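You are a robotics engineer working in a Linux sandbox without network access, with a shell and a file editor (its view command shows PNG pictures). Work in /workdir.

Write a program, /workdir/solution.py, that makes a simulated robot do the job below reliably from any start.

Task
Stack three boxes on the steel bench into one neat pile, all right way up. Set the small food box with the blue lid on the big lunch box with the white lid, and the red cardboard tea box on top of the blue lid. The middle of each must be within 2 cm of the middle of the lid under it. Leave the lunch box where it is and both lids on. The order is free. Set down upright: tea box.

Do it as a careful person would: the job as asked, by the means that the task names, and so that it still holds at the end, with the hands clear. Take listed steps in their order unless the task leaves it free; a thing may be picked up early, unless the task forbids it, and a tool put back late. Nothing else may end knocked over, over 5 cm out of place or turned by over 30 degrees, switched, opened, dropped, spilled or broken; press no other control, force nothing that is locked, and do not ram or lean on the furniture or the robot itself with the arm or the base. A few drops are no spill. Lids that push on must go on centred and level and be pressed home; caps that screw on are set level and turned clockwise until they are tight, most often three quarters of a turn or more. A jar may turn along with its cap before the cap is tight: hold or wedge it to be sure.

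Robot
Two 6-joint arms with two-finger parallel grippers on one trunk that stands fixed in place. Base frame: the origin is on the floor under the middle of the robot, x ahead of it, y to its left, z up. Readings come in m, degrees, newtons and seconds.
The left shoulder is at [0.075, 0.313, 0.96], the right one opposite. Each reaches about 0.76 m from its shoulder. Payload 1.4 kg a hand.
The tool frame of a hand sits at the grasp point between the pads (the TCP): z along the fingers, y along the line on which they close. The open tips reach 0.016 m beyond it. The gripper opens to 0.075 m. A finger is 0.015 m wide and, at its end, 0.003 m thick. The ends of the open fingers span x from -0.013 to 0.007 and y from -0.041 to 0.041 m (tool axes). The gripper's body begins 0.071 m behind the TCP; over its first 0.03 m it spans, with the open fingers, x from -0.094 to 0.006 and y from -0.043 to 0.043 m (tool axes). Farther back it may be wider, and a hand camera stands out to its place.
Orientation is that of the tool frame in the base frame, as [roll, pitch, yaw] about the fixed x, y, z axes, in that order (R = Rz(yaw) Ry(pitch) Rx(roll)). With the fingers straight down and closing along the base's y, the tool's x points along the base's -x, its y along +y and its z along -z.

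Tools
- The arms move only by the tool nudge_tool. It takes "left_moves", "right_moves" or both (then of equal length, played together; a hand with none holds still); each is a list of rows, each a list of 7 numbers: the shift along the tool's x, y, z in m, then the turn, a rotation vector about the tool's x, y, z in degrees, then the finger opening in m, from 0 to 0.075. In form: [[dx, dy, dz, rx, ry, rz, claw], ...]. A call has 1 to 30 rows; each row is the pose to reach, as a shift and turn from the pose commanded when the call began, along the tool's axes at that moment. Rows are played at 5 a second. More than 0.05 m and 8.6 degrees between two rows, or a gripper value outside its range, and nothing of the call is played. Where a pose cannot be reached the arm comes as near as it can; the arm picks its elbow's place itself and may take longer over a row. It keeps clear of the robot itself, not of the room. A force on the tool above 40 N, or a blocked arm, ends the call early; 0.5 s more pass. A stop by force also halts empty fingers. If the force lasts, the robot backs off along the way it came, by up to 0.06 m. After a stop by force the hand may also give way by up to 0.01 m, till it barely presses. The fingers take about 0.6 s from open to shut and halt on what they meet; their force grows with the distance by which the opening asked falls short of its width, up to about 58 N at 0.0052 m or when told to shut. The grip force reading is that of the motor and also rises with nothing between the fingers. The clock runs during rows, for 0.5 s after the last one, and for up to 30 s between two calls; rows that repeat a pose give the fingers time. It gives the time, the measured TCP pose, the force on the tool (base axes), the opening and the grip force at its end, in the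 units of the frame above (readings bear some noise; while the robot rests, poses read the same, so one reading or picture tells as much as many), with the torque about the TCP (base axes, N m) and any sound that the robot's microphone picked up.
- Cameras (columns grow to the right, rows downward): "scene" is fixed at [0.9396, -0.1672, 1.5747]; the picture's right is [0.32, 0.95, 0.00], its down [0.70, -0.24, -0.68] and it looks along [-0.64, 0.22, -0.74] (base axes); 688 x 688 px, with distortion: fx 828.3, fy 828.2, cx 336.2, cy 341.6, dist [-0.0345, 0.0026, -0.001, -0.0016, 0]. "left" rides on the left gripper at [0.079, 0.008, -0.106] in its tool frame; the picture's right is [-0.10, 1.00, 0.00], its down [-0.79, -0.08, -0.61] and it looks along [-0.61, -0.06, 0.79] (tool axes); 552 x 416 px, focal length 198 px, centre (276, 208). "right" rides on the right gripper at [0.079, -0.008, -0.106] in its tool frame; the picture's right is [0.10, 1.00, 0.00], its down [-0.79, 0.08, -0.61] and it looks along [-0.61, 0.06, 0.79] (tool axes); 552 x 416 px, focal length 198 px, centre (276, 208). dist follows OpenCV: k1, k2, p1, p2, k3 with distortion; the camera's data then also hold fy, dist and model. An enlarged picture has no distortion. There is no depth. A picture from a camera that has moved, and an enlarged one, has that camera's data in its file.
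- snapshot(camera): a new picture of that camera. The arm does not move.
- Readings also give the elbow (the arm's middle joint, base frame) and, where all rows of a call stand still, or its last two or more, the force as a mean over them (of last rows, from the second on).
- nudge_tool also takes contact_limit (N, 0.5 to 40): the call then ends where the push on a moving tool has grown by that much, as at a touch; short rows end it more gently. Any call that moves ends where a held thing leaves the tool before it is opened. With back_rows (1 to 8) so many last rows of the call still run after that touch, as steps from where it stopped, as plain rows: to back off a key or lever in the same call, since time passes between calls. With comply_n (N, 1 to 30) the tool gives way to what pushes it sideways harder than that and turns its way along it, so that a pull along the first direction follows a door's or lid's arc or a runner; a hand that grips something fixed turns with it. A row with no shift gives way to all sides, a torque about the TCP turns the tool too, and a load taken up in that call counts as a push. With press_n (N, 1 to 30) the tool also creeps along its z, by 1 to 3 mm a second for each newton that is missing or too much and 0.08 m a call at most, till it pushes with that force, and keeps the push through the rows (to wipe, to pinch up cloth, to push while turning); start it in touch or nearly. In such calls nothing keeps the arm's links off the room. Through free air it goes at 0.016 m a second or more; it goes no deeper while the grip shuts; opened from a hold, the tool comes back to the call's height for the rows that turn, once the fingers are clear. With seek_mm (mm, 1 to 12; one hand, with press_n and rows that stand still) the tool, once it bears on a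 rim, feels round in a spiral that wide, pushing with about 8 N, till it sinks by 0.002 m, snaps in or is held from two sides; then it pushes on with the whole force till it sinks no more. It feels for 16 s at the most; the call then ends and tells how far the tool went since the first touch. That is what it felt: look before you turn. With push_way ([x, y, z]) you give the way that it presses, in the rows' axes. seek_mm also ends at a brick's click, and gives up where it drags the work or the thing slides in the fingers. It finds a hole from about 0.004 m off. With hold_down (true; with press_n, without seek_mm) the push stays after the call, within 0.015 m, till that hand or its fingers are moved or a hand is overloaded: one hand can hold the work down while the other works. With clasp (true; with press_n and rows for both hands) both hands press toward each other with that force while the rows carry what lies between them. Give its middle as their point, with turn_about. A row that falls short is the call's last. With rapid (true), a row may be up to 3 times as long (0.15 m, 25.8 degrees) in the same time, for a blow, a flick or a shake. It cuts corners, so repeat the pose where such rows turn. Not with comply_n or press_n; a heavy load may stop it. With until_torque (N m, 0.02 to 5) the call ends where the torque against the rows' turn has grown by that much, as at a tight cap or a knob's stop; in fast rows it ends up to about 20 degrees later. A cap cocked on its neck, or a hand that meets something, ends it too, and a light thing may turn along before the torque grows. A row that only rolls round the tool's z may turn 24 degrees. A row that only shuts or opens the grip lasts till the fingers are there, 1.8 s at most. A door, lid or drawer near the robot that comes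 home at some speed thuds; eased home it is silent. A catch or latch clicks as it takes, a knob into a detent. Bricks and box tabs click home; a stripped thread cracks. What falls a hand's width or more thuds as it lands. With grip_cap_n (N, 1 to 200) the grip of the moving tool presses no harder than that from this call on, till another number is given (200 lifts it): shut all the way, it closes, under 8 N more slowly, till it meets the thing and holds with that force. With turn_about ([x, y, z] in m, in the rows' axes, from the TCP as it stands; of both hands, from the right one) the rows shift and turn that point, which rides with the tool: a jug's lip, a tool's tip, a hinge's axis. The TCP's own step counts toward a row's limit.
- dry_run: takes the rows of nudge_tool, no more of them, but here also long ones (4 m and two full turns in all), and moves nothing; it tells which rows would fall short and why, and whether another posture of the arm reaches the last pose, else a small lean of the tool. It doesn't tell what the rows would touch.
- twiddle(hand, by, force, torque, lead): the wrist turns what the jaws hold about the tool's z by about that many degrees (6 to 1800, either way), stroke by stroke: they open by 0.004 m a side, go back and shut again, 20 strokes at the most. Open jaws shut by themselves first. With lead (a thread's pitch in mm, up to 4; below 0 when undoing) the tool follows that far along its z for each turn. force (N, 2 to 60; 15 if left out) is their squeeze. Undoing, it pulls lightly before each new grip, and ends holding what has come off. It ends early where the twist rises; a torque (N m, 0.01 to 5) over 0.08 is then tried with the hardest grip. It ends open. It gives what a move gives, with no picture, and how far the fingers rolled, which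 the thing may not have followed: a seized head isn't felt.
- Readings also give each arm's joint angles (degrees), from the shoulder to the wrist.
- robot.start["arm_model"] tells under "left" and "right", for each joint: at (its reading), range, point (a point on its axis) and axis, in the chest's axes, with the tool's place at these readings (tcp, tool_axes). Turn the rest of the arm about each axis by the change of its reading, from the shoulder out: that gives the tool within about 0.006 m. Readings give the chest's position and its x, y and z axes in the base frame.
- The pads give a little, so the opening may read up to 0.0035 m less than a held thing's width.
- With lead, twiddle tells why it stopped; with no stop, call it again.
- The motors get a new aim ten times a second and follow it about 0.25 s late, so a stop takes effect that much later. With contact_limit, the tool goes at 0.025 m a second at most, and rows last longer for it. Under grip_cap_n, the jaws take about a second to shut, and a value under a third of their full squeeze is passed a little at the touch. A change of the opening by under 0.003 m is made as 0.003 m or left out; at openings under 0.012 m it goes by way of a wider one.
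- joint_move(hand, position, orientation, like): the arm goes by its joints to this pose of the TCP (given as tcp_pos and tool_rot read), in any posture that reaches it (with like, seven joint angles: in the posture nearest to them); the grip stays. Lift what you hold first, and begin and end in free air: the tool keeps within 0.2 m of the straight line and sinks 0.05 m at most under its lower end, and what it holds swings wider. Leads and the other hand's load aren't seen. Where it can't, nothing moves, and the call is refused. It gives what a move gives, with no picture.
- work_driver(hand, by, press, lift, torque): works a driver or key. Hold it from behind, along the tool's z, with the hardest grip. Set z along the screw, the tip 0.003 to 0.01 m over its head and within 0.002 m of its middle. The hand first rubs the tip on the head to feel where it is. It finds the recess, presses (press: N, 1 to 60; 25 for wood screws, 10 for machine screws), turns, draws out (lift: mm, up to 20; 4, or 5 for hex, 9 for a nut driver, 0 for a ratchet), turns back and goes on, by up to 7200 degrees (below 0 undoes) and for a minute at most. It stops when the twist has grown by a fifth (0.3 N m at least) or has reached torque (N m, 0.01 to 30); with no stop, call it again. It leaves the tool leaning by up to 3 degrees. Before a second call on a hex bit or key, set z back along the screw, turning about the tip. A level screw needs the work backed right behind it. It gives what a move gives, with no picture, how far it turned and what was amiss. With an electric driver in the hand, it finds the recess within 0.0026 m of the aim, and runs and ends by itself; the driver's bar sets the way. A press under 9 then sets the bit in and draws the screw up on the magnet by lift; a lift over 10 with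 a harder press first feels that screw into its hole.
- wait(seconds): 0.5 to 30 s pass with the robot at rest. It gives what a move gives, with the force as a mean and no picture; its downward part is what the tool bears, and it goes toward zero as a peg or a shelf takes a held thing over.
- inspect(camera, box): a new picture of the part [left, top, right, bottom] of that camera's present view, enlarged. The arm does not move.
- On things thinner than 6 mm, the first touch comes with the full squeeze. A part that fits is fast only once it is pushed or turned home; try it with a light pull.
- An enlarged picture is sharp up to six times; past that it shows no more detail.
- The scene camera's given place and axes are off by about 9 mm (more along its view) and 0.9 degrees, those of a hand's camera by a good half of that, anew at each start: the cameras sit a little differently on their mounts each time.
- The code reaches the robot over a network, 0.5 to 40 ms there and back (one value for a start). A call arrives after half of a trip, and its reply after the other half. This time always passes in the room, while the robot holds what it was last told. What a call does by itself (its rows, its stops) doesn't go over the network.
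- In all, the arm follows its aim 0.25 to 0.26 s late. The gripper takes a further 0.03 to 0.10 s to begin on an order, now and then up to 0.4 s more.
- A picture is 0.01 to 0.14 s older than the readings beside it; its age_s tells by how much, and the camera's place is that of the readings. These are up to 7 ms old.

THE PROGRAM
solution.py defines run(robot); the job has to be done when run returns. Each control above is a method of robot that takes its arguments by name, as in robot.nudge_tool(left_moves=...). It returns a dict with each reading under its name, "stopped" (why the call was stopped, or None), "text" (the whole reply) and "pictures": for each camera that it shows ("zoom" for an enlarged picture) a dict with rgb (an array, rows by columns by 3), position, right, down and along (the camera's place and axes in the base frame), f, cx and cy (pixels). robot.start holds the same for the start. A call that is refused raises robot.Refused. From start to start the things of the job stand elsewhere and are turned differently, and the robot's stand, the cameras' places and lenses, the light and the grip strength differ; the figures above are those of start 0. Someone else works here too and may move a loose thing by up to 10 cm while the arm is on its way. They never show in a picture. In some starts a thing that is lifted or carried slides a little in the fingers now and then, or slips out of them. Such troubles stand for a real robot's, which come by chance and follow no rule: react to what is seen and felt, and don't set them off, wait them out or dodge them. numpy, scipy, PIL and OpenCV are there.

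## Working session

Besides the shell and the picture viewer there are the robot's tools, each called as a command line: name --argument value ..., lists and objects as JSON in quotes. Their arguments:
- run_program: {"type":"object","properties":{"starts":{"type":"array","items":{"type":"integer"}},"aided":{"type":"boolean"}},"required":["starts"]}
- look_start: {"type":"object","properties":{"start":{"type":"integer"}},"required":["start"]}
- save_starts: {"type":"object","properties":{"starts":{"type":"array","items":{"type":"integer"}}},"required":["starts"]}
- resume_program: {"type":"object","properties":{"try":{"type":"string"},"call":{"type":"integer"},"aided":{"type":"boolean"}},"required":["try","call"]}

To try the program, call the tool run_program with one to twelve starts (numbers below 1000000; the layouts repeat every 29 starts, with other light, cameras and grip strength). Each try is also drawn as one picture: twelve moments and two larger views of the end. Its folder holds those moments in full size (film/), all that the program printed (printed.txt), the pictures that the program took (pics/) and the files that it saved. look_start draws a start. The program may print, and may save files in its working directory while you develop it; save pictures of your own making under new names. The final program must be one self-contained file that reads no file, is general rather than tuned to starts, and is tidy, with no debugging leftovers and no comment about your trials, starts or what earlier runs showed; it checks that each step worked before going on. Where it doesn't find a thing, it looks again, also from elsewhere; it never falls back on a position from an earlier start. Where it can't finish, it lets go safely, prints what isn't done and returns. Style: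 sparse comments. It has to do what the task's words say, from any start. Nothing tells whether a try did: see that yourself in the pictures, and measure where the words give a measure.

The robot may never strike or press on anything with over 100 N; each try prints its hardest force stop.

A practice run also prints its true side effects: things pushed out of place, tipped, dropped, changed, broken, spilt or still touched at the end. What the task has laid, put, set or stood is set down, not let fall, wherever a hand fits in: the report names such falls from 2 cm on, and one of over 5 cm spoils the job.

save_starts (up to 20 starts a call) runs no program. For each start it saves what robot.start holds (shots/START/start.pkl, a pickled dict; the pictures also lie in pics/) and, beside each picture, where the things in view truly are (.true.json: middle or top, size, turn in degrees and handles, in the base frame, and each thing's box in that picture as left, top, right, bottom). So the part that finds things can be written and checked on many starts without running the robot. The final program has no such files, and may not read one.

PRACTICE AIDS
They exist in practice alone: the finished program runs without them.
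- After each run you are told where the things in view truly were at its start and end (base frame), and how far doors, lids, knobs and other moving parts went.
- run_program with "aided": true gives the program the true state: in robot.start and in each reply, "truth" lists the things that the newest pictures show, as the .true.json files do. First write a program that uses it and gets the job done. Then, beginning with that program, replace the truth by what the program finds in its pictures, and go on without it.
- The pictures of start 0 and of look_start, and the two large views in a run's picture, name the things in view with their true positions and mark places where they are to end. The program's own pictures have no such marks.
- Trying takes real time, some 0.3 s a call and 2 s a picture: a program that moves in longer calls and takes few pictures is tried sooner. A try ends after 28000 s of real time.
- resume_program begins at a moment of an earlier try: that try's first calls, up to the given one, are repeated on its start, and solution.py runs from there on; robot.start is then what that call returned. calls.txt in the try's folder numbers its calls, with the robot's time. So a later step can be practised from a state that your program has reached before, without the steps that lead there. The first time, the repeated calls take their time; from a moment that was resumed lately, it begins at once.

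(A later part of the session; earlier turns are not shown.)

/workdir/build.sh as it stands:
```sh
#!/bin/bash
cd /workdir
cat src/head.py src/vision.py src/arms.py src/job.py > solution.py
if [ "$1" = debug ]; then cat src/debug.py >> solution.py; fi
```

```bash
cd /workdir && cat src/job.py; cat src/debug.py; cat lg
```

```text
class Grip:
    """How a box is taken: tool poses, ways and the place for a first look are given in the box's own frame."""

    def __init__(self, hand, opening, force, widths, choices, way, stages, vantage, tilts):
        self.hand, self.opening, self.force, self.widths = hand, opening, force, widths
        self.choices, self.way, self.stages = choices, way, stages
        self.vantage, self.tilts = np.array(vantage), tilts


def rim_grips():
    """The food box is wider than the jaws, so a nearly level hand pinches the rim of a long side."""
    tip = np.array([0.006, 0.012 - SHAPES[FOOD].half[1], SHAPES[FOOD].height - RIM / 2])
    for dip, heading in itertools.product(range(12, 37, 4), (60, 52, 72, 90)):
        tool = pointing(tip, heading, 90 - dip, -90)
        flat = pointing(tip - [0, 0.003, 0], heading, 90, -90)
        yield tool.shifted(-tool.R @ TIP), flat.shifted(-flat.R @ TIP).inv()


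def straddle_grips():
    for lean, higher in itertools.product((50, 56, 62, 68, 74, 46, 42, 34, 26), (0, 0.007)):
        tool = pointing([-0.028, 0, 0.048 + 0.0003 * max(lean - 40, 0) + higher], 0, lean)
        yield tool, tool.inv()


GRIPS = {
    FOOD: Grip("left", 0.044, 30, (0.011, 0.026), list(rim_grips()), lambda tool: np.array([0, 1.0, 0]),
               (0.04, 0.024), [0, -0.045, 0.11], range(6, 34, 3)),
    TEA: Grip("right", OPEN, 22, (0.042, 0.069), list(straddle_grips()), lambda tool: tool.R[:, 2],
              (0.075, 0.05), [-0.06, 0, 0.12], (0, -4, 4)),
}
WATCHERS = {FOOD: "right", TEA: "left"}
LEAST_QUALITY = {LUNCH: 0.35, FOOD: 0.3, TEA: 0.2}
HALF_TURN = Pose.upright(0, 0, 0, 180)
FOOT = block((-0.07, 0.07), (-0.033, 0.033), (0,))
IN_JAWS = [0.008, 0.0015, 0.008, 2.5, 8, 2.5]
SLIDES = [(0, 0, 0), (0.012, 0, 0), (-0.012, 0, 0), (0, 0.012, 0), (0, -0.012, 0), (0, 0, 12), (0, 0, -12)]
STEADY = [0.002, 0.002, 1e-6, 1e-6, 1e-6, 1]
SCENE_SLACK = [0.009, 0.009, 0.012, 0.9, 0.9, 0.9]
HAND_SLACK = [1e-6, 1e-6, 0.006, 3, 3, 3]
HOVER, SAG = 0.022, 0.018


def seat(name, pose):
    """Where a box stands when it is set squarely on the lid of this one."""
    return pose.shifted(UP * (SHAPES[name].height - (RECESS if name == LUNCH else 0)))


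def beside(name, pose, other):
    """How far the middle of another thing lies outside the outline of this one."""
    return outline_distance(pose.inv()(other.p)[:2], SHAPES[name].half, CORNER)


def apart(a, b):
    return np.linalg.norm((a.p - b.p)[:2])


def in_front(view, name, pose, things):
    """The hulls of the other things that may hide a part of this one."""
    def hides(other):
        if abs(other.p[2] - pose.p[2]) > 0.03:
            return other.p[2] > pose.p[2]
        return apart(other, view.pose) < apart(pose, view.pose)

    return [other(SHAPES[n].points) for n, other in things.items() if n != name and hides(other)]


def track(views, name, things, reach):
    """Look for a box within some reach of where it is expected, giving that place the benefit of the doubt."""
    shape, guess = SHAPES[name], things[name]
    views = [view.without(in_front(view, name, guess, things)) for view in views]
    best = match(views, shape, around(guess, 0.012, 0.012))
    if all(view.slack is FIXED for view in views):
        best = better(match(views, shape, [guess], FINE), best, 1.2)
    if best.quality < LEAST_QUALITY[name] + 0.25:
        guesses = around(guess, reach, 0.02, (0,) if reach < 0.06 else range(-45, 46, 15))
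        best = better(best, match(views, shape, shortlist(views, shape, guesses, 50 if name == LUNCH else 20)), 1.3)
    return best


def search(views, name, lids, last):
    """Look all over the pictures for a box that stands on the bench or on one of the given lids."""
    shape, best = SHAPES[name], Match()
    views = [view.without([]) for view in views]
    for view in views if name != TEA else []:
        cover = sum(likeness(colour, view.rgb) > 0.6 for colour in {"blue", "red"} - {shape.colour})
        cover = cv2.morphologyEx(cover.astype(np.uint8), cv2.MORPH_OPEN, np.ones((5, 5), np.uint8))
        view.free *= cv2.dilate(cover, np.ones((3, 3), np.uint8)) == 0
    for under in [None, *lids]:
        base = BENCH if under is None else seat(under, lids[under]).p[2]
        guesses = [seat(under, lids[under])] if under else []
        for view in views:
            if name == TEA:
                guesses += shortlist(views, shape, find_tea(view, base), 6)
            else:
                guesses += find_lid(view, shape, base, last.p if name == LUNCH and last else None)
        for guess in guesses:
            near = [n for n, pose in lids.items() if beside(n, pose, guess) < (0 if under == n else 0.02)]
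            if (near[-1] if near else None) == under:
                masked = [view.without(in_front(view, name, guess, lids)) for view in views]
                best = better(best, match(masked, shape, [guess]))
    return best


def scan(views, expected):
    """The boxes that the pictures show."""
    found = {}
    for k, name in enumerate(SHAPES):
        things = {**expected, **found}
        best = track(views, name, things, 0.04) if name in expected else Match()
        if best.quality < LEAST_QUALITY[name] + 0.2:
            lids = {n: things[n] for n in list(SHAPES)[:k] if n in things}
            best = better(best, search(views, name, lids, expected.get(name)), 1.3)
        if best.quality > LEAST_QUALITY[name]:
            found[name] = best.pose
    return found


def refine(views, slacks, things, reaches=FINE):
    """Fit the cameras and the standing boxes together. The views get their new poses; returns those of the boxes."""
    cameras = [Body(view.pose, slack, pivot=view.pivot) for view, slack in zip(views, slacks)]
    bodies = {name: Body(pose, STEADY if len(views) > 1 else ON_PLANE) for name, pose in things.items()}
    fit([(view.without(in_front(view, name, things[name], things)), camera, SHAPES[name], body)
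         for view, camera in zip(views, cameras) for name, body in bodies.items()], reaches)
    for view, camera in zip(views, cameras):
        view.pose = camera.pose
    return {name: body.pose for name, body in bodies.items()}


class Job:
    """The boxes' poses are kept in the scene camera's frame; each arm knows how it stands to that frame."""

    def __init__(self, robot):
        self.robot = robot
        self.arms = {hand: Arm(robot, hand) for hand in HANDS}
        self.at = {}
        self.scene = self.watcher = self.held = self.gripped = self.way_out = None

    def prepare(self):
        for arm in self.arms.values():
            arm.rise(HIGH - 0.02)
            arm.move(arm.aim, OPEN, rest=3)
        for arm in reversed(self.arms.values()):
            arm.calibrate()
            arm.park()
        view = self.look()[0]
        self.at = scan([view], {})
        if self.at:
            self.at = refine([view], [SCENE_SLACK], self.at)
        self.scene = view.pose

    def hand_view(self, arm):
        other, = (other for other in self.arms.values() if other is not arm)
        return arm.view().without(arm.hulls() + ([] if other.parked else other.hulls() + other.links()))

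    def look(self):
        """Pictures from the cameras that stand still, with the arms masked out."""
        view = View(self.robot.snapshot(camera="scene")["pictures"]["scene"])
        view.pose = self.scene or view.pose
        view = view.without([hull for arm in self.arms.values() for hull in arm.hulls() + arm.links()])
        return [view] + ([self.hand_view(self.watcher)] if self.watcher else [])

    def post(self, arm, pose):
        """Make a hand the second steady camera, and tie it to the scene by a box that both see."""
        self.watcher = None
        for other in self.arms.values():
            if other is not arm:
                other.park()
        arm.swing(pose)
        arm.move(arm.aim, 0.02, rest=3)
        far, close = self.look()[0], self.hand_view(arm)
        seen = scan([far], self.at)
        close.slack = HAND_SLACK
        own = scan([close], {**self.at, **seen})
        if not own:
            return
        own = refine([close], [HAND_SLACK], own, WIDE)
        for name in (FOOD, LUNCH, TEA):
            if name in seen and name in own and np.linalg.norm(seen[name].p - own[name].p) < 0.05:
                change = Pose.upright(*seen[name].p, wrap(seen[name].yaw - own[name].yaw)) * Pose(-own[name].p)
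                close.pose, own = change * close.pose, {n: change * pose for n, pose in own.items()}
                break
        own = refine([far, close], [FIXED, [0.004] * 3 + [1] * 3], own, WIDE[1:])
        arm.pose, self.watcher = close.pose * arm.mount.inv(), arm
        self.at.update(own)
        return [far, close]

    def survey(self, hand):
        """Find all boxes, with this hand watching if it can; a missing box is looked for from elsewhere."""
        arm = self.arms[hand]
        other, = (other for other in self.arms.values() if other is not arm)
        middle = self.at[LUNCH].p if LUNCH in self.at else np.array([0.48, 0.0, BENCH])
        for eye, aside in [(arm, 0), (other, 0), (arm, 0.2), (other, 0.2), (arm, -0.08), (other, -0.08)]:
            pose = eye.outlook(middle + [0, aside * eye.side, 0])
            if not eye.reaches(pose):
                continue
            views = self.look() if self.watcher is eye and apart(pose, eye.pose) < 0.06 else self.post(eye, pose)
            if views:
                views[1].slack = FIXED
                found = scan(views, self.at)
                self.at.update(found)
                if len(found) == len(SHAPES):
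                    self.at = {name: found[name] for name in SHAPES}
                    return
        raise Trouble("not all three boxes are to be seen standing upright")

    def locate(self, arm, name, anew):
        """Measure a standing box against the hand; anew asks whether it has moved. Returns by how much it has."""
        before, least = self.at[name], LEAST_QUALITY[name]
        known = track(self.look(), name, self.at, 0.13) if anew else Match(1, before)
        if known.quality > least:
            self.at[name] = known.pose
        close = self.hand_view(arm)
        close.slack = HAND_SLACK
        best = track([close], name, self.at, 0.13 if anew else 0.04)
        if best.quality < least:
            raise Trouble(f"the {name} is not where it was")
        shift = self.at[name].p - best.pose.p
        shift *= known.quality > least and np.linalg.norm(shift) < (0.05 if anew else 0.02)
        arm.pose, self.at[name] = (best.cameras[0] * arm.mount.inv()).shifted(shift), best.pose.shifted(shift)
        return apart(self.at[name], before) + 0.002 * abs(wrap(self.at[name].yaw - before.yaw))

    def check_hold(self, arm, name, under=None):
        """Measure how a box sits in the jaws and where it is, and find the lid that it is going to."""
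        views, close = self.look(), arm.view()
        if not self.holds(arm, name):
            raise Trouble(f"the {name} left the fingers")
        shape, self.at[name] = SHAPES[name], arm.pose * self.held
        if under:
            lid = track(views, under, self.at, 0.13)
            if lid.quality < LEAST_QUALITY[under]:
                raise Trouble(f"the {under} is not where it was")
            self.at[under] = lid.pose
        jaws = close.without(arm.hulls()[-2 if name == TEA else 0:])
        around_it = {n: close.without(arm.hulls() + in_front(close, n, pose, self.at))
                     for n, pose in self.at.items() if n != name}
        fits = []
        for dx, dz, angle in SLIDES:
            hand = Body(arm.pose, [0.008, 0.008, 0.005, 2, 2, 2], likeliest=arm.pose.shifted(-UP * arm.offset[2] / 2))
            box = Body(Pose([dx, 0, dz], turn([0, angle, 0])) * self.held, IN_JAWS, hand, TIP / 2, self.gripped)
            eye = Body(arm.mount, FIXED, hand)
            sights = [(jaws, eye, shape, box)] + [(view, view.camera(), shape, box) for view in views]
            counts = fit(sights + [(view, eye, SHAPES[n], Body(self.at[n], STEADY)) for n, view in around_it.items()])
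            fits.append((support(counts[:len(sights)]), hand.pose, box.local))
        quality, hand, held = max(fits, key=lambda result: result[0])
        if quality > LEAST_QUALITY[name]:
            arm.pose, self.held = hand, held
        self.at[name] = arm.pose * self.held

    def holds(self, arm, name):
        least, most = GRIPS[name].widths
        return arm.claw == 0 and least < arm.width < most

    def plan_setting(self, name, held, goal, hover=HOVER):
        """Tool poses with the box just touching its place and with it standing, as square as the arm allows.

        Also returns by how many degrees they are out of square.
        """
        grip, arm = GRIPS[name], self.arms[GRIPS[name].hand]
        outward = goal.p - arm.points[0]
        goal = max(goal, goal * HALF_TURN, key=lambda box: (box * held.inv()).R[:2, 2] @ outward[:2])
        easier = arm.easier(goal * held.inv())
        for twist, tilt in sorted(itertools.product(range(0, 41, 5), grip.tilts), key=lambda t: t[0] + 2 * abs(t[1])):
            box = goal * Pose.upright(0, 0, 0, twist * easier)
            flat = box * held.inv()
            axis = np.cross(UP, flat.R[:, 2])
            tilted = box.turned(turn(axis * tilt / np.linalg.norm(axis)), box(UP * held.inv().p[2]))
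            tool = tilted.shifted(UP * (goal.p[2] - tilted(FOOT)[:, 2].min())) * held.inv()
            stood = tool.shifted(UP * (flat.p[2] - tool.p[2]))
            if arm.reaches(tool.shifted(UP * (hover + SAG)), stood):
                return tool, stood, twist + abs(tilt)
        raise Trouble(f"the place for the {name} is out of reach")

    def plan_grip(self, name, goal):
        """The tool's pose on the box and the box's pose in the jaws, for a grip that also serves at the goal."""
        grip, arm = GRIPS[name], self.arms[GRIPS[name].hand]
        others = {n: pose for n, pose in self.at.items() if n != name}
        outward = self.at[name].p - arm.points[0]
        options = []
        for (tool, held), box in itertools.product(grip.choices, (self.at[name], self.at[name] * HALF_TURN)):
            poses = [box * tool, box * tool.shifted(-grip.way(tool) * grip.stages[1])]
            if poses[0].R[:2, 2] @ outward[:2] < 0 or not arm.reaches(*poses):
                continue
            room = min(clearance(pose, grip.opening, others) for pose in poses)
            if room > -0.003:
                try:
                    skew = self.plan_setting(name, held, goal)[2]
                except Trouble:
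                    continue
                options.append((max(0.008 - room, 0) + 0.0003 * max(skew - 2 * grip.tilts[0], 0), box, tool, held))
                if options[-1][0] < 0.0005:
                    break
        if not options:
            raise Trouble(f"the hand can't get at the {name}")
        _, self.at[name], tool, held = min(options, key=lambda option: option[0])
        return tool, held

    def pick(self, name, goal):
        grip, arm = GRIPS[name], self.arms[GRIPS[name].hand]
        for _ in range(3):
            tool, held = self.plan_grip(name, goal)
            vantage = self.at[name] * tool.shifted(grip.vantage)
            if arm.parked:
                arm.swing(arm.eased(vantage.shifted(UP * max(HIGH - vantage.p[2], 0))))
            arm.go(arm.eased(vantage), 0.01, claw=grip.opening)
            if self.locate(arm, name, anew=True) < 0.03:
                break
        way = grip.way(tool)
        self.way_out = -self.at[name].R @ way
        for back in grip.stages:
            arm.go(arm.eased(self.at[name] * tool.shifted(-way * back)), 0.003)
            if self.locate(arm, name, anew=False) > 0.03:
                raise Trouble(f"the {name} has moved")
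        arm.go(self.at[name] * tool.shifted(-way * back * 0.8), 0.003)
        arm.go(self.at[name] * tool, 0.006, speed=0.03)
        arm.move(arm.aim, 0.0, rest=7, grip_cap_n=grip.force)
        if not self.holds(arm, name):
            raise Trouble(f"the fingers missed the {name}")
        self.held = self.gripped = held

    def lift(self, arm, z):
        """Raise the held box till its lowest corner is at this height."""
        low = (arm.pose * self.held)(FOOT)[:, 2].min()
        if low < z - 0.005:
            arm.go(arm.pose.shifted(UP * (z - low)), 0.008, speed=0.07)

    def carry(self, name, under, goal):
        """Bring the held box over its place, checking on both. Returns the place."""
        arm = self.arms[GRIPS[name].hand]
        clear = max(pose.p[2] + SHAPES[n].height for n, pose in self.at.items() if n not in (name, TEA)) + 0.04
        self.lift(arm, clear)
        hover = max(clear - goal.p[2], HOVER)
        tool = self.plan_setting(name, self.held, goal, hover)[0].shifted(UP * hover)
        for _ in range(6):
            arm.go(tool, 0.004)
            self.check_hold(arm, name, under)
            goal = seat(under, self.at[under]) if under else goal
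            tool = self.plan_setting(name, self.held, goal)[0].shifted(UP * HOVER)
            if apart(tool, arm.pose) < 0.005 and np.linalg.norm(rotvec(tool.R @ arm.pose.R.T)) < 6:
                break
        return goal

    def set_down(self, name, goal):
        grip, arm = GRIPS[name], self.arms[GRIPS[name].hand]
        box = arm.pose * self.held
        arm.shift((goal.p - box(UP * self.held.inv().p[2])) * [1, 1, 0] - UP * 0.005, speed=0.02)
        box = arm.pose * self.held
        arm.lower(arm.pose.p[2] - box(FOOT)[:, 2].min() + goal.p[2])
        way = box.R @ grip.way(self.held.inv())
        self.way_out = -way if name == TEA else -way * [1, 1, 0]
        drop = np.clip(arm.pose.p[2] - goal.p[2] - self.held.inv().p[2], 0, 0.03)
        arm.move(arm.aim.shifted(-UP * drop), grip.opening, speed=0.012, rest=3)
        self.at[name], self.held = Pose.upright(*goal.p, box.yaw), None

    def withdraw(self, name):
        grip, arm = GRIPS[name], self.arms[GRIPS[name].hand]
        if arm.claw < grip.opening:
            arm.move(arm.aim, grip.opening, rest=3)
        if self.way_out is not None:
            start = arm.pose
            arm.go(start.shifted(self.way_out * 0.012), 0.005, speed=0.03)
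            arm.go(start.shifted(self.way_out * (grip.stages[0] + 0.015) + UP * 0.015), 0.02, speed=0.06)
        self.held = self.way_out = None
        arm.park()

    def transfer(self, name, under, goal):
        """Set a box on the lid of another or, with no lid named, at a place on the bench."""
        arm = self.arms[GRIPS[name].hand]
        try:
            self.pick(name, goal)
            origin, self.way_out = self.at[name], None
            try:
                self.lift(arm, origin.p[2] + 0.02)
                self.check_hold(arm, name)
                self.set_down(name, self.carry(name, under, goal))
            except Trouble:
                if self.held and self.holds(arm, name):
                    self.set_down(name, self.carry(name, None, origin))
                elif self.held:
                    self.at[name] = origin
                raise
        finally:
            self.withdraw(name)

    def offset(self, name, under):
        """How far a box is from the middle of the lid it stands on; infinite if it stands elsewhere."""
        goal = seat(under, self.at[under])
        return apart(self.at[name], goal) if abs(self.at[name].p[2] - goal.p[2]) < 0.01 else np.inf

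    def next_move(self, tries):
        """The box to move next and the lid it goes on, if any."""
        covered = self.offset(TEA, FOOD) < np.inf
        if self.offset(FOOD, LUNCH) > (0.018 if covered or tries[FOOD] > 2 else 0.012):
            return (TEA, None) if covered else (FOOD, LUNCH)
        if self.offset(TEA, FOOD) > (0.018 if tries[TEA] > 2 else 0.014):
            return TEA, FOOD
        return None, None

    def stack(self):
        self.prepare()
        tries, name, tea_home = {FOOD: 0, TEA: 0}, FOOD, None
        for _ in range(8):
            self.survey(WATCHERS[name])
            tea_home = tea_home or self.at[TEA]
            name, under = self.next_move(tries)
            if name is None:
                return
            if self.watcher is self.arms[GRIPS[name].hand]:
                continue
            tries[name] += 1
            try:
                self.transfer(name, under, seat(under, self.at[under]) if under else tea_home)
                name = TEA if under else FOOD
            except Trouble as trouble:
                print(f"Trying again: {trouble}.")
        raise Trouble("too many attempts failed")


def run(robot):
    job = Job(robot)
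    try:
        job.stack()
        print("Done: the three boxes are stacked.")
    except Trouble as trouble:
        print(f"Not done: {trouble}.")
    for arm in job.arms.values():
        arm.park()


# ---- debugging wrapper (development only)
import sys, time
np.set_printoptions(precision=3, suppress=True, linewidth=170)
_log = open("log.txt", "w")
_S = {"n": 0, "t": 0, "robot": None}
def L(*a):
    _log.write("%6.1f " % _S["t"] + " ".join(str(x) for x in a) + "\n"); _log.flush()
def _ps(p):
    return "None" if p is None else "%s y%.1f t%.1f" % (p.p, p.yaw, p.tilt)
_print = print
def print(*a):
    L("PRINT", *a); _print(*a)
def _wrap(cls, name, after=None, before=None):
    f = getattr(cls, name)
    def g(self, *a, **k):
        if before: before(self, a, k)
        r = f(self, *a, **k)
        if after: after(self, a, k, r)
        return r
    setattr(cls, name, g)
def _note(self, a, k, r):
    _S["t"] = a[0]["time_s"]; _S["F"] = a[0][self.hand + "_wrist_force"]; _S["q"] = a[0][self.hand + "_joint angles"]
    if a[0].get("stopped"): L("STOPPED", a[0]["stopped"])
    for line in a[0].get("text", "").splitlines():
        if "sound" in line.lower() or "short" in line.lower(): L("TEXT", line[:200])
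_wrap(Arm, "note", _note)
_wrap(Arm, "move", lambda s, a, k, r: _S.__setitem__("n", _S["n"] + 1))
def _go(s, a, k, r):
    L("  go", s.hand[0], "%d calls" % _S["n"], s.pose.p, "miss", np.round((a[0].p - s.pose.p) * 1000), "lag", np.round((s.aim.p - s.read.p) * 1000), "w", s.width, "F", _S["F"])
_wrap(Arm, "go", _go, lambda s, a, k: _S.__setitem__("n", 0))
_wrap(Arm, "calibrate", lambda s, a, k, r: L("calibrate", s.hand, np.round((s.mount.p - s.given_mount.p) * 1000, 1), _S.pop("best", [0, 0])[1]))
def _truth():
    t = _S.pop("truth", None)
    if t: L("      true", " | ".join("%s %s y%s t%s" % (x["name"][:4], x["centre"], x["yaw"], x["tilt"]) for x in t if x["name"] in SHAPES))
_pics = []
_fit = fit
def fit(sights, *a, **k):
    r = _fit(sights, *a, **k)
    q = [support(c) for c in r]
    score = support(r) + 10 * len(r)
    if score > _S.get("best", (0,))[0]: _S["best"] = (score, np.round(q, 2), [(v, c.pose, sh, t.pose) for v, c, sh, t in sights])
    return r
def _save(tag):
    b = _S.pop("best", None)
    if not b: return 0
    ims = {}
    for view, cam, shape, pose in b[2]:
        im, U = ims.setdefault(id(view.rgb), (view.rgb[..., ::-1].astype(np.uint8).copy(), []))
        u = view.project(pose(shape.outline(pose.inv()(cam.p), 0.004)[0]), cam); U.append(u)
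        for (x, y), f in zip(u, view.sample(view.free, u[None])[0] if len(u) else []):
            cv2.circle(im, (int(round(x)), int(round(y))), 0, (0, 255, 0) if f > .9 else (255, 0, 255), 2)
    for im, U in ims.values():
        U = [u for u in U if len(u) and (np.abs(u - np.array(im.shape[1::-1]) / 2) < np.array(im.shape[1::-1]) / 2).all(1).any()]
        U = np.clip(np.vstack(U + [np.zeros((0, 2))]), 0, im.shape[1::-1])
        if len(U):
            c, h = (U.min(0) + U.max(0)) / 2, min((U.max(0) - U.min(0)).max() / 2 + 30, 250)
            im = cv2.resize(cv2.getRectSubPix(im, (int(2 * h), int(2 * h)), tuple(map(float, c))), (360, 360))
        cv2.putText(im, "%.0fs %s %s" % (_S["t"], tag[:4], np.round(b[1], 2)), (5, im.shape[0] - 8), 0, 0.5, (0, 255, 255), 1)
        cv2.imwrite("fit_%03d.jpg" % len(_pics), im); _pics.append(tag)
    return "%s #%d" % (np.round(b[1], 2), len(_pics) - 1)
import pickle
_shots = []
def _dump(job, tag, **k):
    state = dict(watcher=job.watcher and job.watcher.hand, at=job.at, scene=job.scene, held=job.held, gripped=job.gripped,
                 arms={h: dict(read=a.read, offset=a.offset.tolist(), twist=a.twist.tolist(), angles=a.angles.tolist(), parked=a.parked, mount=a.mount, width=a.width, claw=a.claw) for h, a in job.arms.items()}, t=_S["t"], **k)
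    def plain(x):
        if isinstance(x, Pose): return ("pose", x.p.tolist(), x.R.tolist())
        if isinstance(x, dict): return {n: plain(v) for n, v in x.items()}
        return x
    _shots.append([tag, plain(state), _S["shots"]]); pickle.dump((_shots, _S["truths"]), open("states.pkl", "wb"))
_S["shots"] = 0; _S["truths"] = []
class _Spy:
    def __init__(self, r): self.r = r
    def __getattr__(self, n): return getattr(self.r, n)
    def snapshot(self, **k):
        r = self.r.snapshot(**k); _S["shots"] += 1
        t = [x for x in r.get("truth") or [] if x["name"] in SHAPES]
        _S["truths"].append(t)
        if t: _S["truth"] = t; _S.setdefault("T", {}).update({x["name"]: x for x in t})
        return r
_run = run
def run(robot):
    try: _run(_Spy(robot))
    finally: pickle.dump((_shots, _S["truths"]), open("states.pkl", "wb"))
def _rel(job, name, under):
    T = _S.get("T", {})
    if name not in T or under not in T: return ""
    h = {FOOD: .030, LUNCH: .031, TEA: .039}
    est = job.at[name](UP * h[name]) - job.at[under](UP * h[under])
    return "RELERR %s tilt %.0f/%d" % (np.round((est - np.subtract(T[name]["centre"], T[under]["centre"])) * 1000), job.at[name].tilt, T[name]["tilt"])
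_locate = Job.locate
def locate(self, arm, name, *a, **k):
    _S.pop("best", None)
    try:
        r = _locate(self, arm, name, *a, **k)
    except Trouble:
        L("locate FAILED", name, _save(name)); _truth(); raise
    L("locate", name, "q", _save(name), _ps(self.at[name]), "off %.0f" % (r * 1000), "err", np.round((arm.pose.p - arm.read.p) * 1000), np.round(rotvec(arm.twist), 1)); _truth()
    return r
Job.locate = locate
def _held(s, a, k, r):
    d = s.held * s.gripped.inv()
    L("held", a[1], "q", _save("held"), "w", a[0].width, "drot", np.round(rotvec(d.R), 1), "dp", np.round((d(TIP / 2) - TIP / 2) * 1000), "=>", _ps(a[0].pose * s.held), "err", np.round(a[0].offset * 1000), _rel(s, a[1], a[2]) if len(a) > 2 and a[2] else ""); _truth()
_wrap(Job, "check_hold", _held, lambda s, a, k: (_S.pop("best", None), _dump(s, "hold", args=a[1:])))
_wrap(Job, "pick", lambda s, a, k, r: L("picked", a[0], "w", s.arms[GRIPS[a[0]].hand].width, "q", np.round(_S["q"])))
_wrap(Job, "plan_grip", lambda s, a, k, r: L("plan", a[0], "dip %.0f" % (r[0].tilt - 90), "heading %.0f" % np.degrees(np.arctan2(r[0].R[1, 2], r[0].R[0, 2]))))
_wrap(Job, "set_down", lambda s, a, k, r: L("set down", a[0], _ps(a[1]), "tool", _ps(s.arms[GRIPS[a[0]].hand].pose), "q", np.round(_S["q"])))
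_wrap(Arm, "shift", lambda s, a, k, r: L("    shift", np.round(a[0] * 1000), "->", np.round(s.pose.p * 1000, 1), "lag", np.round((s.aim.p - s.read.p) * 1000), "F", _S["F"]))
_wrap(Arm, "lower", None, lambda s, a, k: L("  lower to %.4f" % a[0]))
_refine = refine
def refine(*a):
    _S.pop("best", None)
    r = _refine(*a); L("  refine", list(r), "q", _save("refine")); return r
_wrap(Job, "post", lambda s, a, k, r: L("post", a[0].hand, bool(r), "err", np.round(a[0].offset * 1000), np.round(rotvec(a[0].twist), 1)))
_search = search
def search(view, name, *a):
    r = _search(view, name, *a); L("    search", name, "q %.2f" % r[0], _ps(r[1])); return r
_track = track
def track(view, name, *a):
    r = _track(view, name, *a); L("    track", name, "q %.2f" % r[0], _ps(r[1])); return r
def _surveyed(s, a, k, r):
    L("survey", " | ".join(n[:4] + " " + _ps(p) for n, p in s.at.items()), "offsets %.0f %.0f" % (s.offset(FOOD, LUNCH) * 1000, s.offset(TEA, FOOD) * 1000), _rel(s, FOOD, LUNCH), _rel(s, TEA, FOOD)); _truth()
_wrap(Job, "survey", _surveyed, lambda s, a, k: _dump(s, "survey", args=a))
#!/bin/bash
# lg run_dir from to [all]
f=runs/$1/log.txt
if [ "$4" = all ]; then p='XXXX'; else p=' shift \|  go \|   track\|   search\| lower to\|  scan'; fi
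grep -v "$p" $f | awk -v a=${2:-0} -v b=${3:-9999} '$1>=a && $1<=b' | sed 's/ t0\.0//g; s/  */ /g; s/ t0 / /g; s/\[ /[/g; s/ box//g' | cut -c1-${W:-170}
```

```bash
cd /workdir && ./build.sh debug && python -c "import solution" && ls runs | tail -5
```

```text
013_start3
014_start0
014_start1
014_start2
014_start3
```

run_program --starts '[0,1,3]' --aided true

```text
start 0: the program ran to its end; ended at 175 s after 93 calls; force stops 0; side effects: none; picture: runs/015_start0/film.png
truly, at the start (base frame, m): food box middle [0.48, 0.22, 0.83], turned -90.0 degrees; lid middle [0.49, -0.01, 0.861], turned -90.0 degrees; tea box middle [0.509, -0.169, 0.839], turned 0.0 degrees; lid middle [0.48, 0.22, 0.859], turned -90.0 degrees; lunch box middle [0.49, -0.01, 0.831], turned -90.0 degrees; mug middle [0.65, -0.125, 0.847], turned -70.0 degrees
truly, at the end (base frame, m): food box middle [0.48, 0.22, 0.83], turned -90.0 degrees; lid middle [0.49, -0.01, 0.861], turned -90.0 degrees; tea box middle [0.509, -0.169, 0.839], turned 0.0 degrees; lid middle [0.48, 0.22, 0.859], turned -90.0 degrees
Not done: too many attempts failed.

start 1: the program ran to its end; ended at 117 s after 107 calls; force stops 0; side effects: none; picture: runs/015_start1/film.png
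truly, at the start (base frame, m): food box middle [0.48, 0.22, 0.83], turned -90.0 degrees; lid middle [0.49, -0.01, 0.861], turned -90.0 degrees; tea box middle [0.478, -0.315, 0.839], turned 0.0 degrees; lid middle [0.48, 0.22, 0.859], turned -90.0 degrees; lunch box middle [0.49, -0.01, 0.831], turned -90.0 degrees; mug middle [0.65, -0.125, 0.847], turned -70.0 degrees
truly, at the end (base frame, m): food box middle [0.495, -0.01, 0.896], turned -89.0 degrees; lid middle [0.49, -0.01, 0.861], turned -90.0 degrees; tea box middle [0.494, -0.004, 0.973], turned 91.0 degrees; lid middle [0.495, -0.01, 0.925], turned -89.0 degrees
truly, parts that move: toaster cancel button slides from 0 (shut) to 2 (open) mm: -0 at the start, -0 to -0 on the way, -0 at the end; toaster browning dial turns from 0 (shut) to 250 (open) degrees: 100 at the start, 100 to 100 on the way, 100 at the end; top bench unit drawer slides from 0 (shut) to 605 (open) mm: 0 at the start, 0 to 0 on the way, 0 at the end; second bench unit drawer slides from 0 (shut) to 605 (open) mm: 0 at the start, 0 to 0 on the way, 0 at the end; toaster lever slides from 0 (shut) to 76 (open) mm: -0 at the start, -0 to -0 on the way, -0 at the end; kettle switch turns from 0 (shut) to 14 (open) degrees: 0 at the start, 0 to 0 on the way, 0 at the end
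Trying again: the right arm was stopped (it fell short).
Done: the three boxes are stacked.

start 3: the program ran to its end; ended at 119 s after 110 calls; force stops 0; side effects: none; picture: runs/015_start3/film.png
truly, at the start (base frame, m): food box middle [0.48, 0.22, 0.83], turned -90.0 degrees; lid middle [0.49, -0.01, 0.861], turned -90.0 degrees; tea box middle [0.47, -0.247, 0.839], turned 0.0 degrees; lid middle [0.48, 0.22, 0.859], turned -90.0 degrees; handleless tea cup middle [0.635, -0.335, 0.839], turned -90.0 degrees; lunch box middle [0.49, -0.01, 0.831], turned -90.0 degrees; tumbler middle [0.65, -0.25, 0.846], turned -90.0 degrees; mug middle [0.65, -0.125, 0.847], turned -70.0 degrees; teapot lid middle [0.67, -0.458, 0.903], turned 80.0 degrees; teapot middle [0.67, -0.46, 0.847], turned 80.0 degrees
truly, at the end (base frame, m): food box middle [0.491, -0.006, 0.896], turned -88.0 degrees; lid middle [0.49, -0.01, 0.861], turned -90.0 degrees; tea box middle [0.491, -0.003, 0.973], turned 92.0 degrees; lid middle [0.491, -0.006, 0.925], turned -88.0 degrees
truly, parts that move: toaster cancel button slides from 0 (shut) to 2 (open) mm: -0 at the start, -0 to -0 on the way, -0 at the end; top bench unit drawer slides from 0 (shut) to 605 (open) mm: 0 at the start, 0 to 0 on the way, 0 at the end; kettle switch turns from 0 (shut) to 14 (open) degrees: 0 at the start, 0 to 0 on the way, 0 at the end; second bench unit drawer slides from 0 (shut) to 605 (open) mm: 0 at the start, 0 to 0 on the way, 0 at the end; toaster browning dial turns from 0 (shut) to 250 (open) degrees: 100 at the start, 100 to 100 on the way, 100 at the end; toaster lever slides from 0 (shut) to 76 (open) mm: -0 at the start, -0 to -0 on the way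, -0 at the end; kettle lid turns from 0 (shut) to 82 (open) degrees: -0 at the start, -0 to -0 on the way, -0 at the end
Done: the three boxes are stacked.
```

```bash
cd /workdir && ./lg 015_start0 0 80 all | head -70; echo ------; ./lg 015_start1 | head -90
```

```text
 4.6 calibrate right [6.8 1.4 -0.1] [0.57 0.71]
 8.8 calibrate left [-1.7 -2. 5.4] [0.7 0.7]
 10.5 search lunch q 0.57 [0.494 -0.028 0.8 ] y91.7
 10.5 search food q 0.64 [0.483 0.2 0.8 ] y90.8
 10.5 search tea q 0.32 [0.51 -0.185 0.8 ] y-1.1
 10.5 refine ['lunch', 'food', 'tea'] q [0.68 0.69 0.43] #0
 16.4 track lunch q 0.69 [0.481 -0.028 0.8 ] y90.4
 16.4 track food q 0.69 [0.469 0.201 0.8 ] y90.5
 16.4 track tea q 0.28 [0.498 -0.187 0.8 ] y-1.2
 16.4 search tea q 0.29 [0.499 -0.189 0.8 ] y1.7
 16.4 track lunch q 0.91 [0.504 -0.018 0.8 ] y90.5
 16.4 track food q 0.29 [0.454 0.179 0.8 ] y88.5
 16.4 search food q 0.84 [0.488 0.21 0.8 ] y90.1
 16.4 track tea q 0.01 [0.462 -0.187 0.8 ] y-3.2
 16.4 search tea q 0.00 None
 16.4 refine ['lunch', 'food'] q [0.14 0. ] #1
 16.4 refine ['lunch', 'food'] q [0.24 0.69 0.14 0. ] #3
 16.4 post right True err [-16. -9. -2.] [0.9 2.5 -0.9]
 16.4 track lunch q 0.42 [0.481 -0.028 0.8 ] y90.4
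 16.4 search lunch q 0.45 [0.481 -0.028 0.8 ] y90.4
 16.4 track food q 0.40 [0.469 0.201 0.8 ] y90.5
 16.4 search food q 0.40 [0.469 0.201 0.8 ] y90.5
 16.4 track tea q 0.10 [0.498 -0.187 0.8 ] y-1.3
 16.4 search tea q 0.12 [0.499 -0.189 0.8 ] y1.7
 29.6 track lunch q 0.70 [0.481 -0.028 0.8 ] y90.4
 29.6 track food q 0.68 [0.469 0.201 0.8 ] y90.4
 29.6 track tea q 0.29 [0.498 -0.187 0.8 ] y-1.2
 29.6 search tea q 0.30 [0.499 -0.189 0.8 ] y1.6
 29.6 track lunch q 0.88 [0.495 -0.004 0.8 ] y91.0
 29.6 track food q 0.14 [0.466 0.214 0.8 ] y91.1
 29.6 search food q 0.22 [0.647 0.016 0.8 ] y169.7
 29.6 track tea q 0.66 [0.522 -0.167 0.8 ] y0.6
 29.6 refine ['lunch', 'tea'] q [0.88 0.6 ] #4
 29.6 refine ['lunch', 'tea'] q [0.7 0.32 0.88 0.61] #6
 29.6 post left True err [-13. -23. -2.] [-0.7 0.5 2.4]
 29.6 track lunch q 0.80 [0.481 -0.028 0.8 ] y90.4
 29.6 track food q 0.68 [0.469 0.201 0.8 ] y90.4
 29.6 track tea q 0.32 [0.503 -0.185 0.8 ] y0.8
 29.6 search tea q 0.34 [0.503 -0.185 0.8 ] y-179.6
 29.6 survey lunc [0.481 -0.028 0.8 ] y90.4 | food [0.469 0.201 0.8 ] y90.4 | tea [0.503 -0.185 0.8 ] y0.8 offsets inf inf RELERR [-2. -1. -0.] tilt 0/0 RELERR [5. 3. -0.
 29.6 true food [0.48, 0.22, 0.83] y-90.0 | tea [0.509, -0.169, 0.839] y0.0 | lunc [0.49, -0.01, 0.831] y-90.0 t0
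 38.6 track lunch q 0.69 [0.481 -0.028 0.8 ] y90.4
 38.6 track food q 0.69 [0.469 0.201 0.8 ] y90.5
 38.6 track tea q 0.26 [0.498 -0.185 0.8 ] y0.6
 38.6 search tea q 0.29 [0.499 -0.189 0.8 ] y1.7
 38.6 track lunch q 0.27 [0.44 -0.06 0.8 ] y94.4
 38.6 search lunch q 0.51 [0.398 -0.101 0.8 ] y7.2
 38.6 track food q 0.07 [0.428 0.189 0.8 ] y91.1
 38.6 search food q 0.20 [0.401 0.126 0.8 ] y96.2
 38.6 track tea q 0.00 None
 38.6 search tea q 0.00 None
 38.6 refine ['lunch'] q [0.51] #7
 38.6 refine ['lunch'] q [0.02 0.5 ] #9
 38.6 post right True err [-16. -9. 2.] [1.2 2.3 -1.2]
 38.6 track lunch q 0.20 [0.398 -0.102 0.8 ] y7.4
 38.6 search lunch q 0.44 [0.481 -0.028 0.8 ] y90.4
 38.6 track food q 0.40 [0.469 0.201 0.8 ] y90.5
 38.6 search food q 0.40 [0.469 0.201 0.8 ] y90.5
 38.6 track tea q 0.17 [0.498 -0.186 0.8 ] y-1.1
 38.6 search tea q 0.16 [0.499 -0.189 0.8 ] y1.7
 51.6 track lunch q 0.70 [0.481 -0.028 0.8 ] y90.4
 51.6 track food q 0.68 [0.469 0.201 0.8 ] y90.5
 51.6 track tea q 0.27 [0.498 -0.185 0.8 ] y0.6
 51.6 search tea q 0.30 [0.498 -0.187 0.8 ] y-1.2
 51.6 track lunch q 0.88 [0.483 -0.028 0.8 ] y90.2
 51.6 track food q 0.51 [0.465 0.2 0.8 ] y90.5
 51.6 track tea q 0.62 [0.508 -0.194 0.8 ] y-0.8
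 51.6 refine ['lunch', 'food', 'tea'] q [0.88 0.51 0.57] #10
 51.6 refine ['lunch', 'food', 'tea'] q [0.7 0.67 0.42 0.88 0.51 0.58] #12
 51.6 post left True err [-15. -22. -2.] [-0.9 0.2 2.4]
------
 4.6 calibrate right [0.3 1.3 0.2] [0.49 0.7 ]
 8.7 calibrate left [-2.9 0.3 6.5] [0.64 0.7 ]
 10.4 refine ['lunch', 'food', 'tea'] q [0.92 0.89 0.7 ] #0
 16.3 refine ['lunch', 'food'] q [0.91 0.85] #1
 16.3 refine ['lunch', 'food'] q [0.92 0.89 0.91 0.86] #3
 16.3 post right True err [-2. -20. 0.] [-0.2 -1.4 2.2]
 16.3 survey lunc [0.496 -0.029 0.8 ] y90.3 | food [0.486 0.203 0.8 ] y90.1 | tea [0.486 -0.337 0.8 ] y0.3 offsets inf inf RELERR [-1. 2. -0.] tilt 0/0 RELERR [3. -5. 0.]
 16.3 true food [0.48, 0.22, 0.83] y-90.0 | tea [0.478, -0.315, 0.839] y0.0 | lunc [0.49, -0.01, 0.831] y-90.0 t0
 16.3 plan food dip 12 heading 52
 20.3 locate food q [0.89 0.85] #5 [0.486 0.203 0.8 ] y-91.9 off 4 err [9. -14. -3.] [-1.5 0.4 -2.1]
 20.3 true food [0.48, 0.22, 0.83] y-90.0 | tea [0.478, -0.315, 0.839] y0.0 | lunc [0.49, -0.01, 0.831] y-90.0 t0
 22.6 locate food q [0.69] #6 [0.486 0.203 0.8 ] y-91.6 off 1 err [11. -13. -1.] [-0.9 0.4 -2.3]
 22.6 true food [0.48, 0.22, 0.83] y-90.0 | tea [0.478, -0.315, 0.839] y0.0 | lunc [0.49, -0.01, 0.831] y-90.0 t0
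 23.6 locate food q [0.82] #7 [0.486 0.203 0.8 ] y-93.3 off 4 err [2. -8. 1.] [-1.7 0.2 -2.4]
 23.6 true food [0.48, 0.22, 0.83] y-90.0 | tea [0.478, -0.315, 0.839] y0.0 | lunc [0.49, -0.01, 0.831] y-90.0 t0
 29.5 picked food w 0.017 q [-11. 39. 0. 148. -83. 38. 75.]
 30.8 held food q [0.55 0.83 0.75 0.78 0. ] #10 w 0.0163 drot [2.7 -7.6 2. ] dp [-3. 0. 6.] => [0.496 0.206 0.83 ] y-86.2 t8.3 err [9. -14. -1.] 
 30.8 true food [0.494, 0.219, 0.861] y-86.0 t8 | tea [0.478, -0.315, 0.839] y0.0 | lunc [0.49, -0.01, 0.831] y-90.0 t0
 37.5 held food q [0.71 0.82 0.68 0.89 0.48] #13 w 0.0163 drot [2.9 -6.6 1.7] dp [-7. 0. 2.] => [0.49 -0.02 0.912] y-90.2 t8.3 err [8. -17. -8.] RELERR [-1. -0. -1.] tilt
 37.5 true food [0.487, -0.004, 0.943] y-90.0 t9 | tea [0.478, -0.315, 0.839] y0.0 | lunc [0.49, -0.01, 0.831] y-90.0 t0
 49.5 set down food [0.497 -0.029 0.866] y90.2 tool [0.443 -0.032 0.93 ] y-134.4 t98.5 q [30. 28. 0. 138. -69. 74. 88.]
 62.5 refine ['lunch', 'food', 'tea'] q [0.72 0.36 0.67] #14
 62.5 refine ['lunch', 'food', 'tea'] q [0.31 0.87 0.39 0.73 0.38 0.7 ] #16
 62.5 post left True err [23. -19. -1.] [-2.7 2.1 -1.3]
 62.5 survey lunc [0.496 -0.029 0.8 ] y90.2 | food [0.501 -0.029 0.866] y-89.1 | tea [0.509 -0.337 0.8 ] y-0.8 offsets 4 inf RELERR [0. 0. -0.] tilt 0/0 RELERR [24. -3. -
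 62.5 true food [0.494, -0.01, 0.896] y-89.0 | tea [0.478, -0.315, 0.839] y0.0 | lunc [0.49, -0.01, 0.831] y-90.0 t0
 62.5 plan tea dip 40 heading 0
 66.2 locate tea q [0.71 0.39] #18 [0.509 -0.337 0.8 ] y1.0 off 4 err [23. -23. -0.] [-0.4 -2.1 2.5]
 66.2 true food [0.494, -0.01, 0.896] y-89.0 | tea [0.478, -0.315, 0.839] y0.0 | lunc [0.49, -0.01, 0.831] y-90.0 t0
 68.0 locate tea q [0.81] #19 [0.509 -0.337 0.8 ] y0.5 off 1 err [29. -21. -2.] [-0.4 -1.7 2.6]
 68.0 true food [0.494, -0.01, 0.896] y-89.0 | tea [0.478, -0.315, 0.839] y0.0 | lunc [0.49, -0.01, 0.831] y-90.0 t0
 69.0 locate tea q [0.81] #20 [0.509 -0.337 0.8 ] y1.1 off 1 err [29. -22. -1.] [-0.1 -1.8 2.4]
 69.0 true food [0.494, -0.01, 0.896] y-89.0 | tea [0.478, -0.315, 0.839] y0.0 | lunc [0.49, -0.01, 0.831] y-90.0 t0
 77.6 picked tea w 0.0645 q [-3. 9. 0. 140. -16. 87. -5.]
 79.8 held tea q [0.52 0.58 0.35 0.74 0.5 ] #23 w 0.0645 drot [2. -0.1 -2.5] dp [-0. 1. -0.] => [0.486 -0.338 0.827] y2.1 t4.1 err [10. -21. 6.] 
 79.8 true food [0.494, -0.01, 0.896] y-89.0 | tea [0.478, -0.316, 0.859] y0.0 t3 | lunc [0.49, -0.01, 0.831] y-90.0 t0
 88.5 held tea q [0.51 0.4 0.23 0. 0.73] #26 w 0.0645 drot [1.2 5. -0.1] dp [-3. -0. 5.] => [0.494 -0.034 0.965] y84.5 t8.0 err [5. -26. 1.] RELERR [1. -4. 3.] tilt 8/8
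 88.5 true food [0.494, -0.01, 0.896] y-89.0 | tea [0.489, -0.007, 1.001] y84.0 t8 | lunc [0.49, -0.01, 0.831] y-90.0 t0
 93.1 held tea q [0.44 0.34 0.39 0.21 0.54] #29 w 0.0645 drot [-0.1 4.3 0.3] dp [-4. 0. 5.] => [0.498 -0.027 0.955] y91.5 t2.8 err [4. -24. 0.] RELERR [-1. -3. 3.] tilt 3
 93.1 true food [0.494, -0.01, 0.896] y-89.0 | tea [0.493, -0.005, 0.991] y90.0 t2 | lunc [0.49, -0.01, 0.831] y-90.0 t0
 101.0 set down tea [0.501 -0.028 0.934] y-88.9 tool [0.504 -0.059 0.984] y-89.8 t126.0 q [20. 42. 0. 55. 63. 40. -64.]
 103.9 TEXT right hand out of reach, approached as far as the arm can: row 6 (row 6: joint 4 at its end (1 is at the shoulder); short by 0.009 m and 0.0 degrees)
 104.8 TEXT right hand out of reach, approached as far as the arm can: row 2 (row 2: joint 4 at its end (1 is at the shoulder); short by 0.012 m and 0.0 degrees)
 104.8 PRINT Trying again: the right arm was stopped (it fell short).
 113.7 refine ['lunch', 'food', 'tea'] q [0.87 0.73 0.67] #30
 113.7 refine ['lunch', 'food', 'tea'] q [0.89 0.81 0.35 0.88 0.76 0.65] #32
 113.7 post right True err [-2. -17. 2.] [0.1 -1. 2.3]
 113.7 survey lunc [0.496 -0.029 0.8 ] y90.2 | food [0.501 -0.028 0.866] y-89.0 | tea [0.501 -0.02 0.934] y91.8 offsets 5 9 RELERR [-0. 1. -0.] tilt 0/0 RELERR [1. 2. 0.]
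 113.7 true food [0.495, -0.01, 0.896] y-89.0 | tea [0.494, -0.004, 0.973] y91.0 | lunc [0.49, -0.01, 0.831] y-90.0 t0
 113.7 PRINT Done: the threees are stacked.
```

```bash
cd /workdir && ls runs/015_start0/pics | head -20; cd runs/015_start0; python ../../mont.py ../../v/a.jpg 3 1200 pics/$(ls pics | grep -v json | sed -n 5p) pics/$(ls pics | grep -v json | sed -n 6p) pics/$(ls pics | grep -v json | sed -n 7p) fit_001.jpg fit_002.jpg fit_003.jpg; cat ../../mont.py
```

```text
000_left.json
000_left.png
000_right.json
000_right.png
000_scene.json
000_scene.png
004_right.json
004_right.png
006_right.json
006_right.png
010_left.json
010_left.png
012_left.json
012_left.png
014_scene.json
014_scene.png
018_scene.json
018_scene.png
019_right.json
019_right.png
import sys,cv2,numpy as np,os
def mont(files,out,cols=4,w=460,labels=None):
    ims=[]
    for i,f in enumerate(files):
        im=cv2.imread(f) if isinstance(f,str) else f
        h=int(im.shape[0]*w/im.shape[1]); im=cv2.resize(im,(w,h),interpolation=cv2.INTER_AREA if w<im.shape[1] else cv2.INTER_CUBIC)
        lab=labels[i] if labels else (f[-30:] if isinstance(f,str) else str(i))
        cv2.putText(im,str(lab),(4,16),0,0.5,(0,255,255),1)
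        ims.append(im)
    H=max(i.shape[0] for i in ims)
    rows=(len(ims)+cols-1)//cols
    M=np.zeros((rows*H,cols*w,3),np.uint8)
    for i,im in enumerate(ims):
        M[(i//cols)*H:(i//cols)*H+im.shape[0],(i%cols)*w:(i%cols+1)*w]=im
    cv2.imwrite(out,M)
if __name__=='__main__':
    mont(sys.argv[4:],sys.argv[1],int(sys.argv[2]),int(sys.argv[3]))
```

```bash
cd /workdir/runs/015_start0; ls pics | grep png | head -14; python ../../mont.py ../../v/a.jpg 3 420 pics/018_scene.png pics/019_right.png $(ls pics/*_left.png | sed -n 4p) fit_001.jpg fit_002.jpg fit_003.jpg
```

```text
000_left.png
000_right.png
000_scene.png
004_right.png
006_right.png
010_left.png
012_left.png
014_scene.png
018_scene.png
019_right.png
024_scene.png
025_left.png
030_scene.png
031_right.png
```

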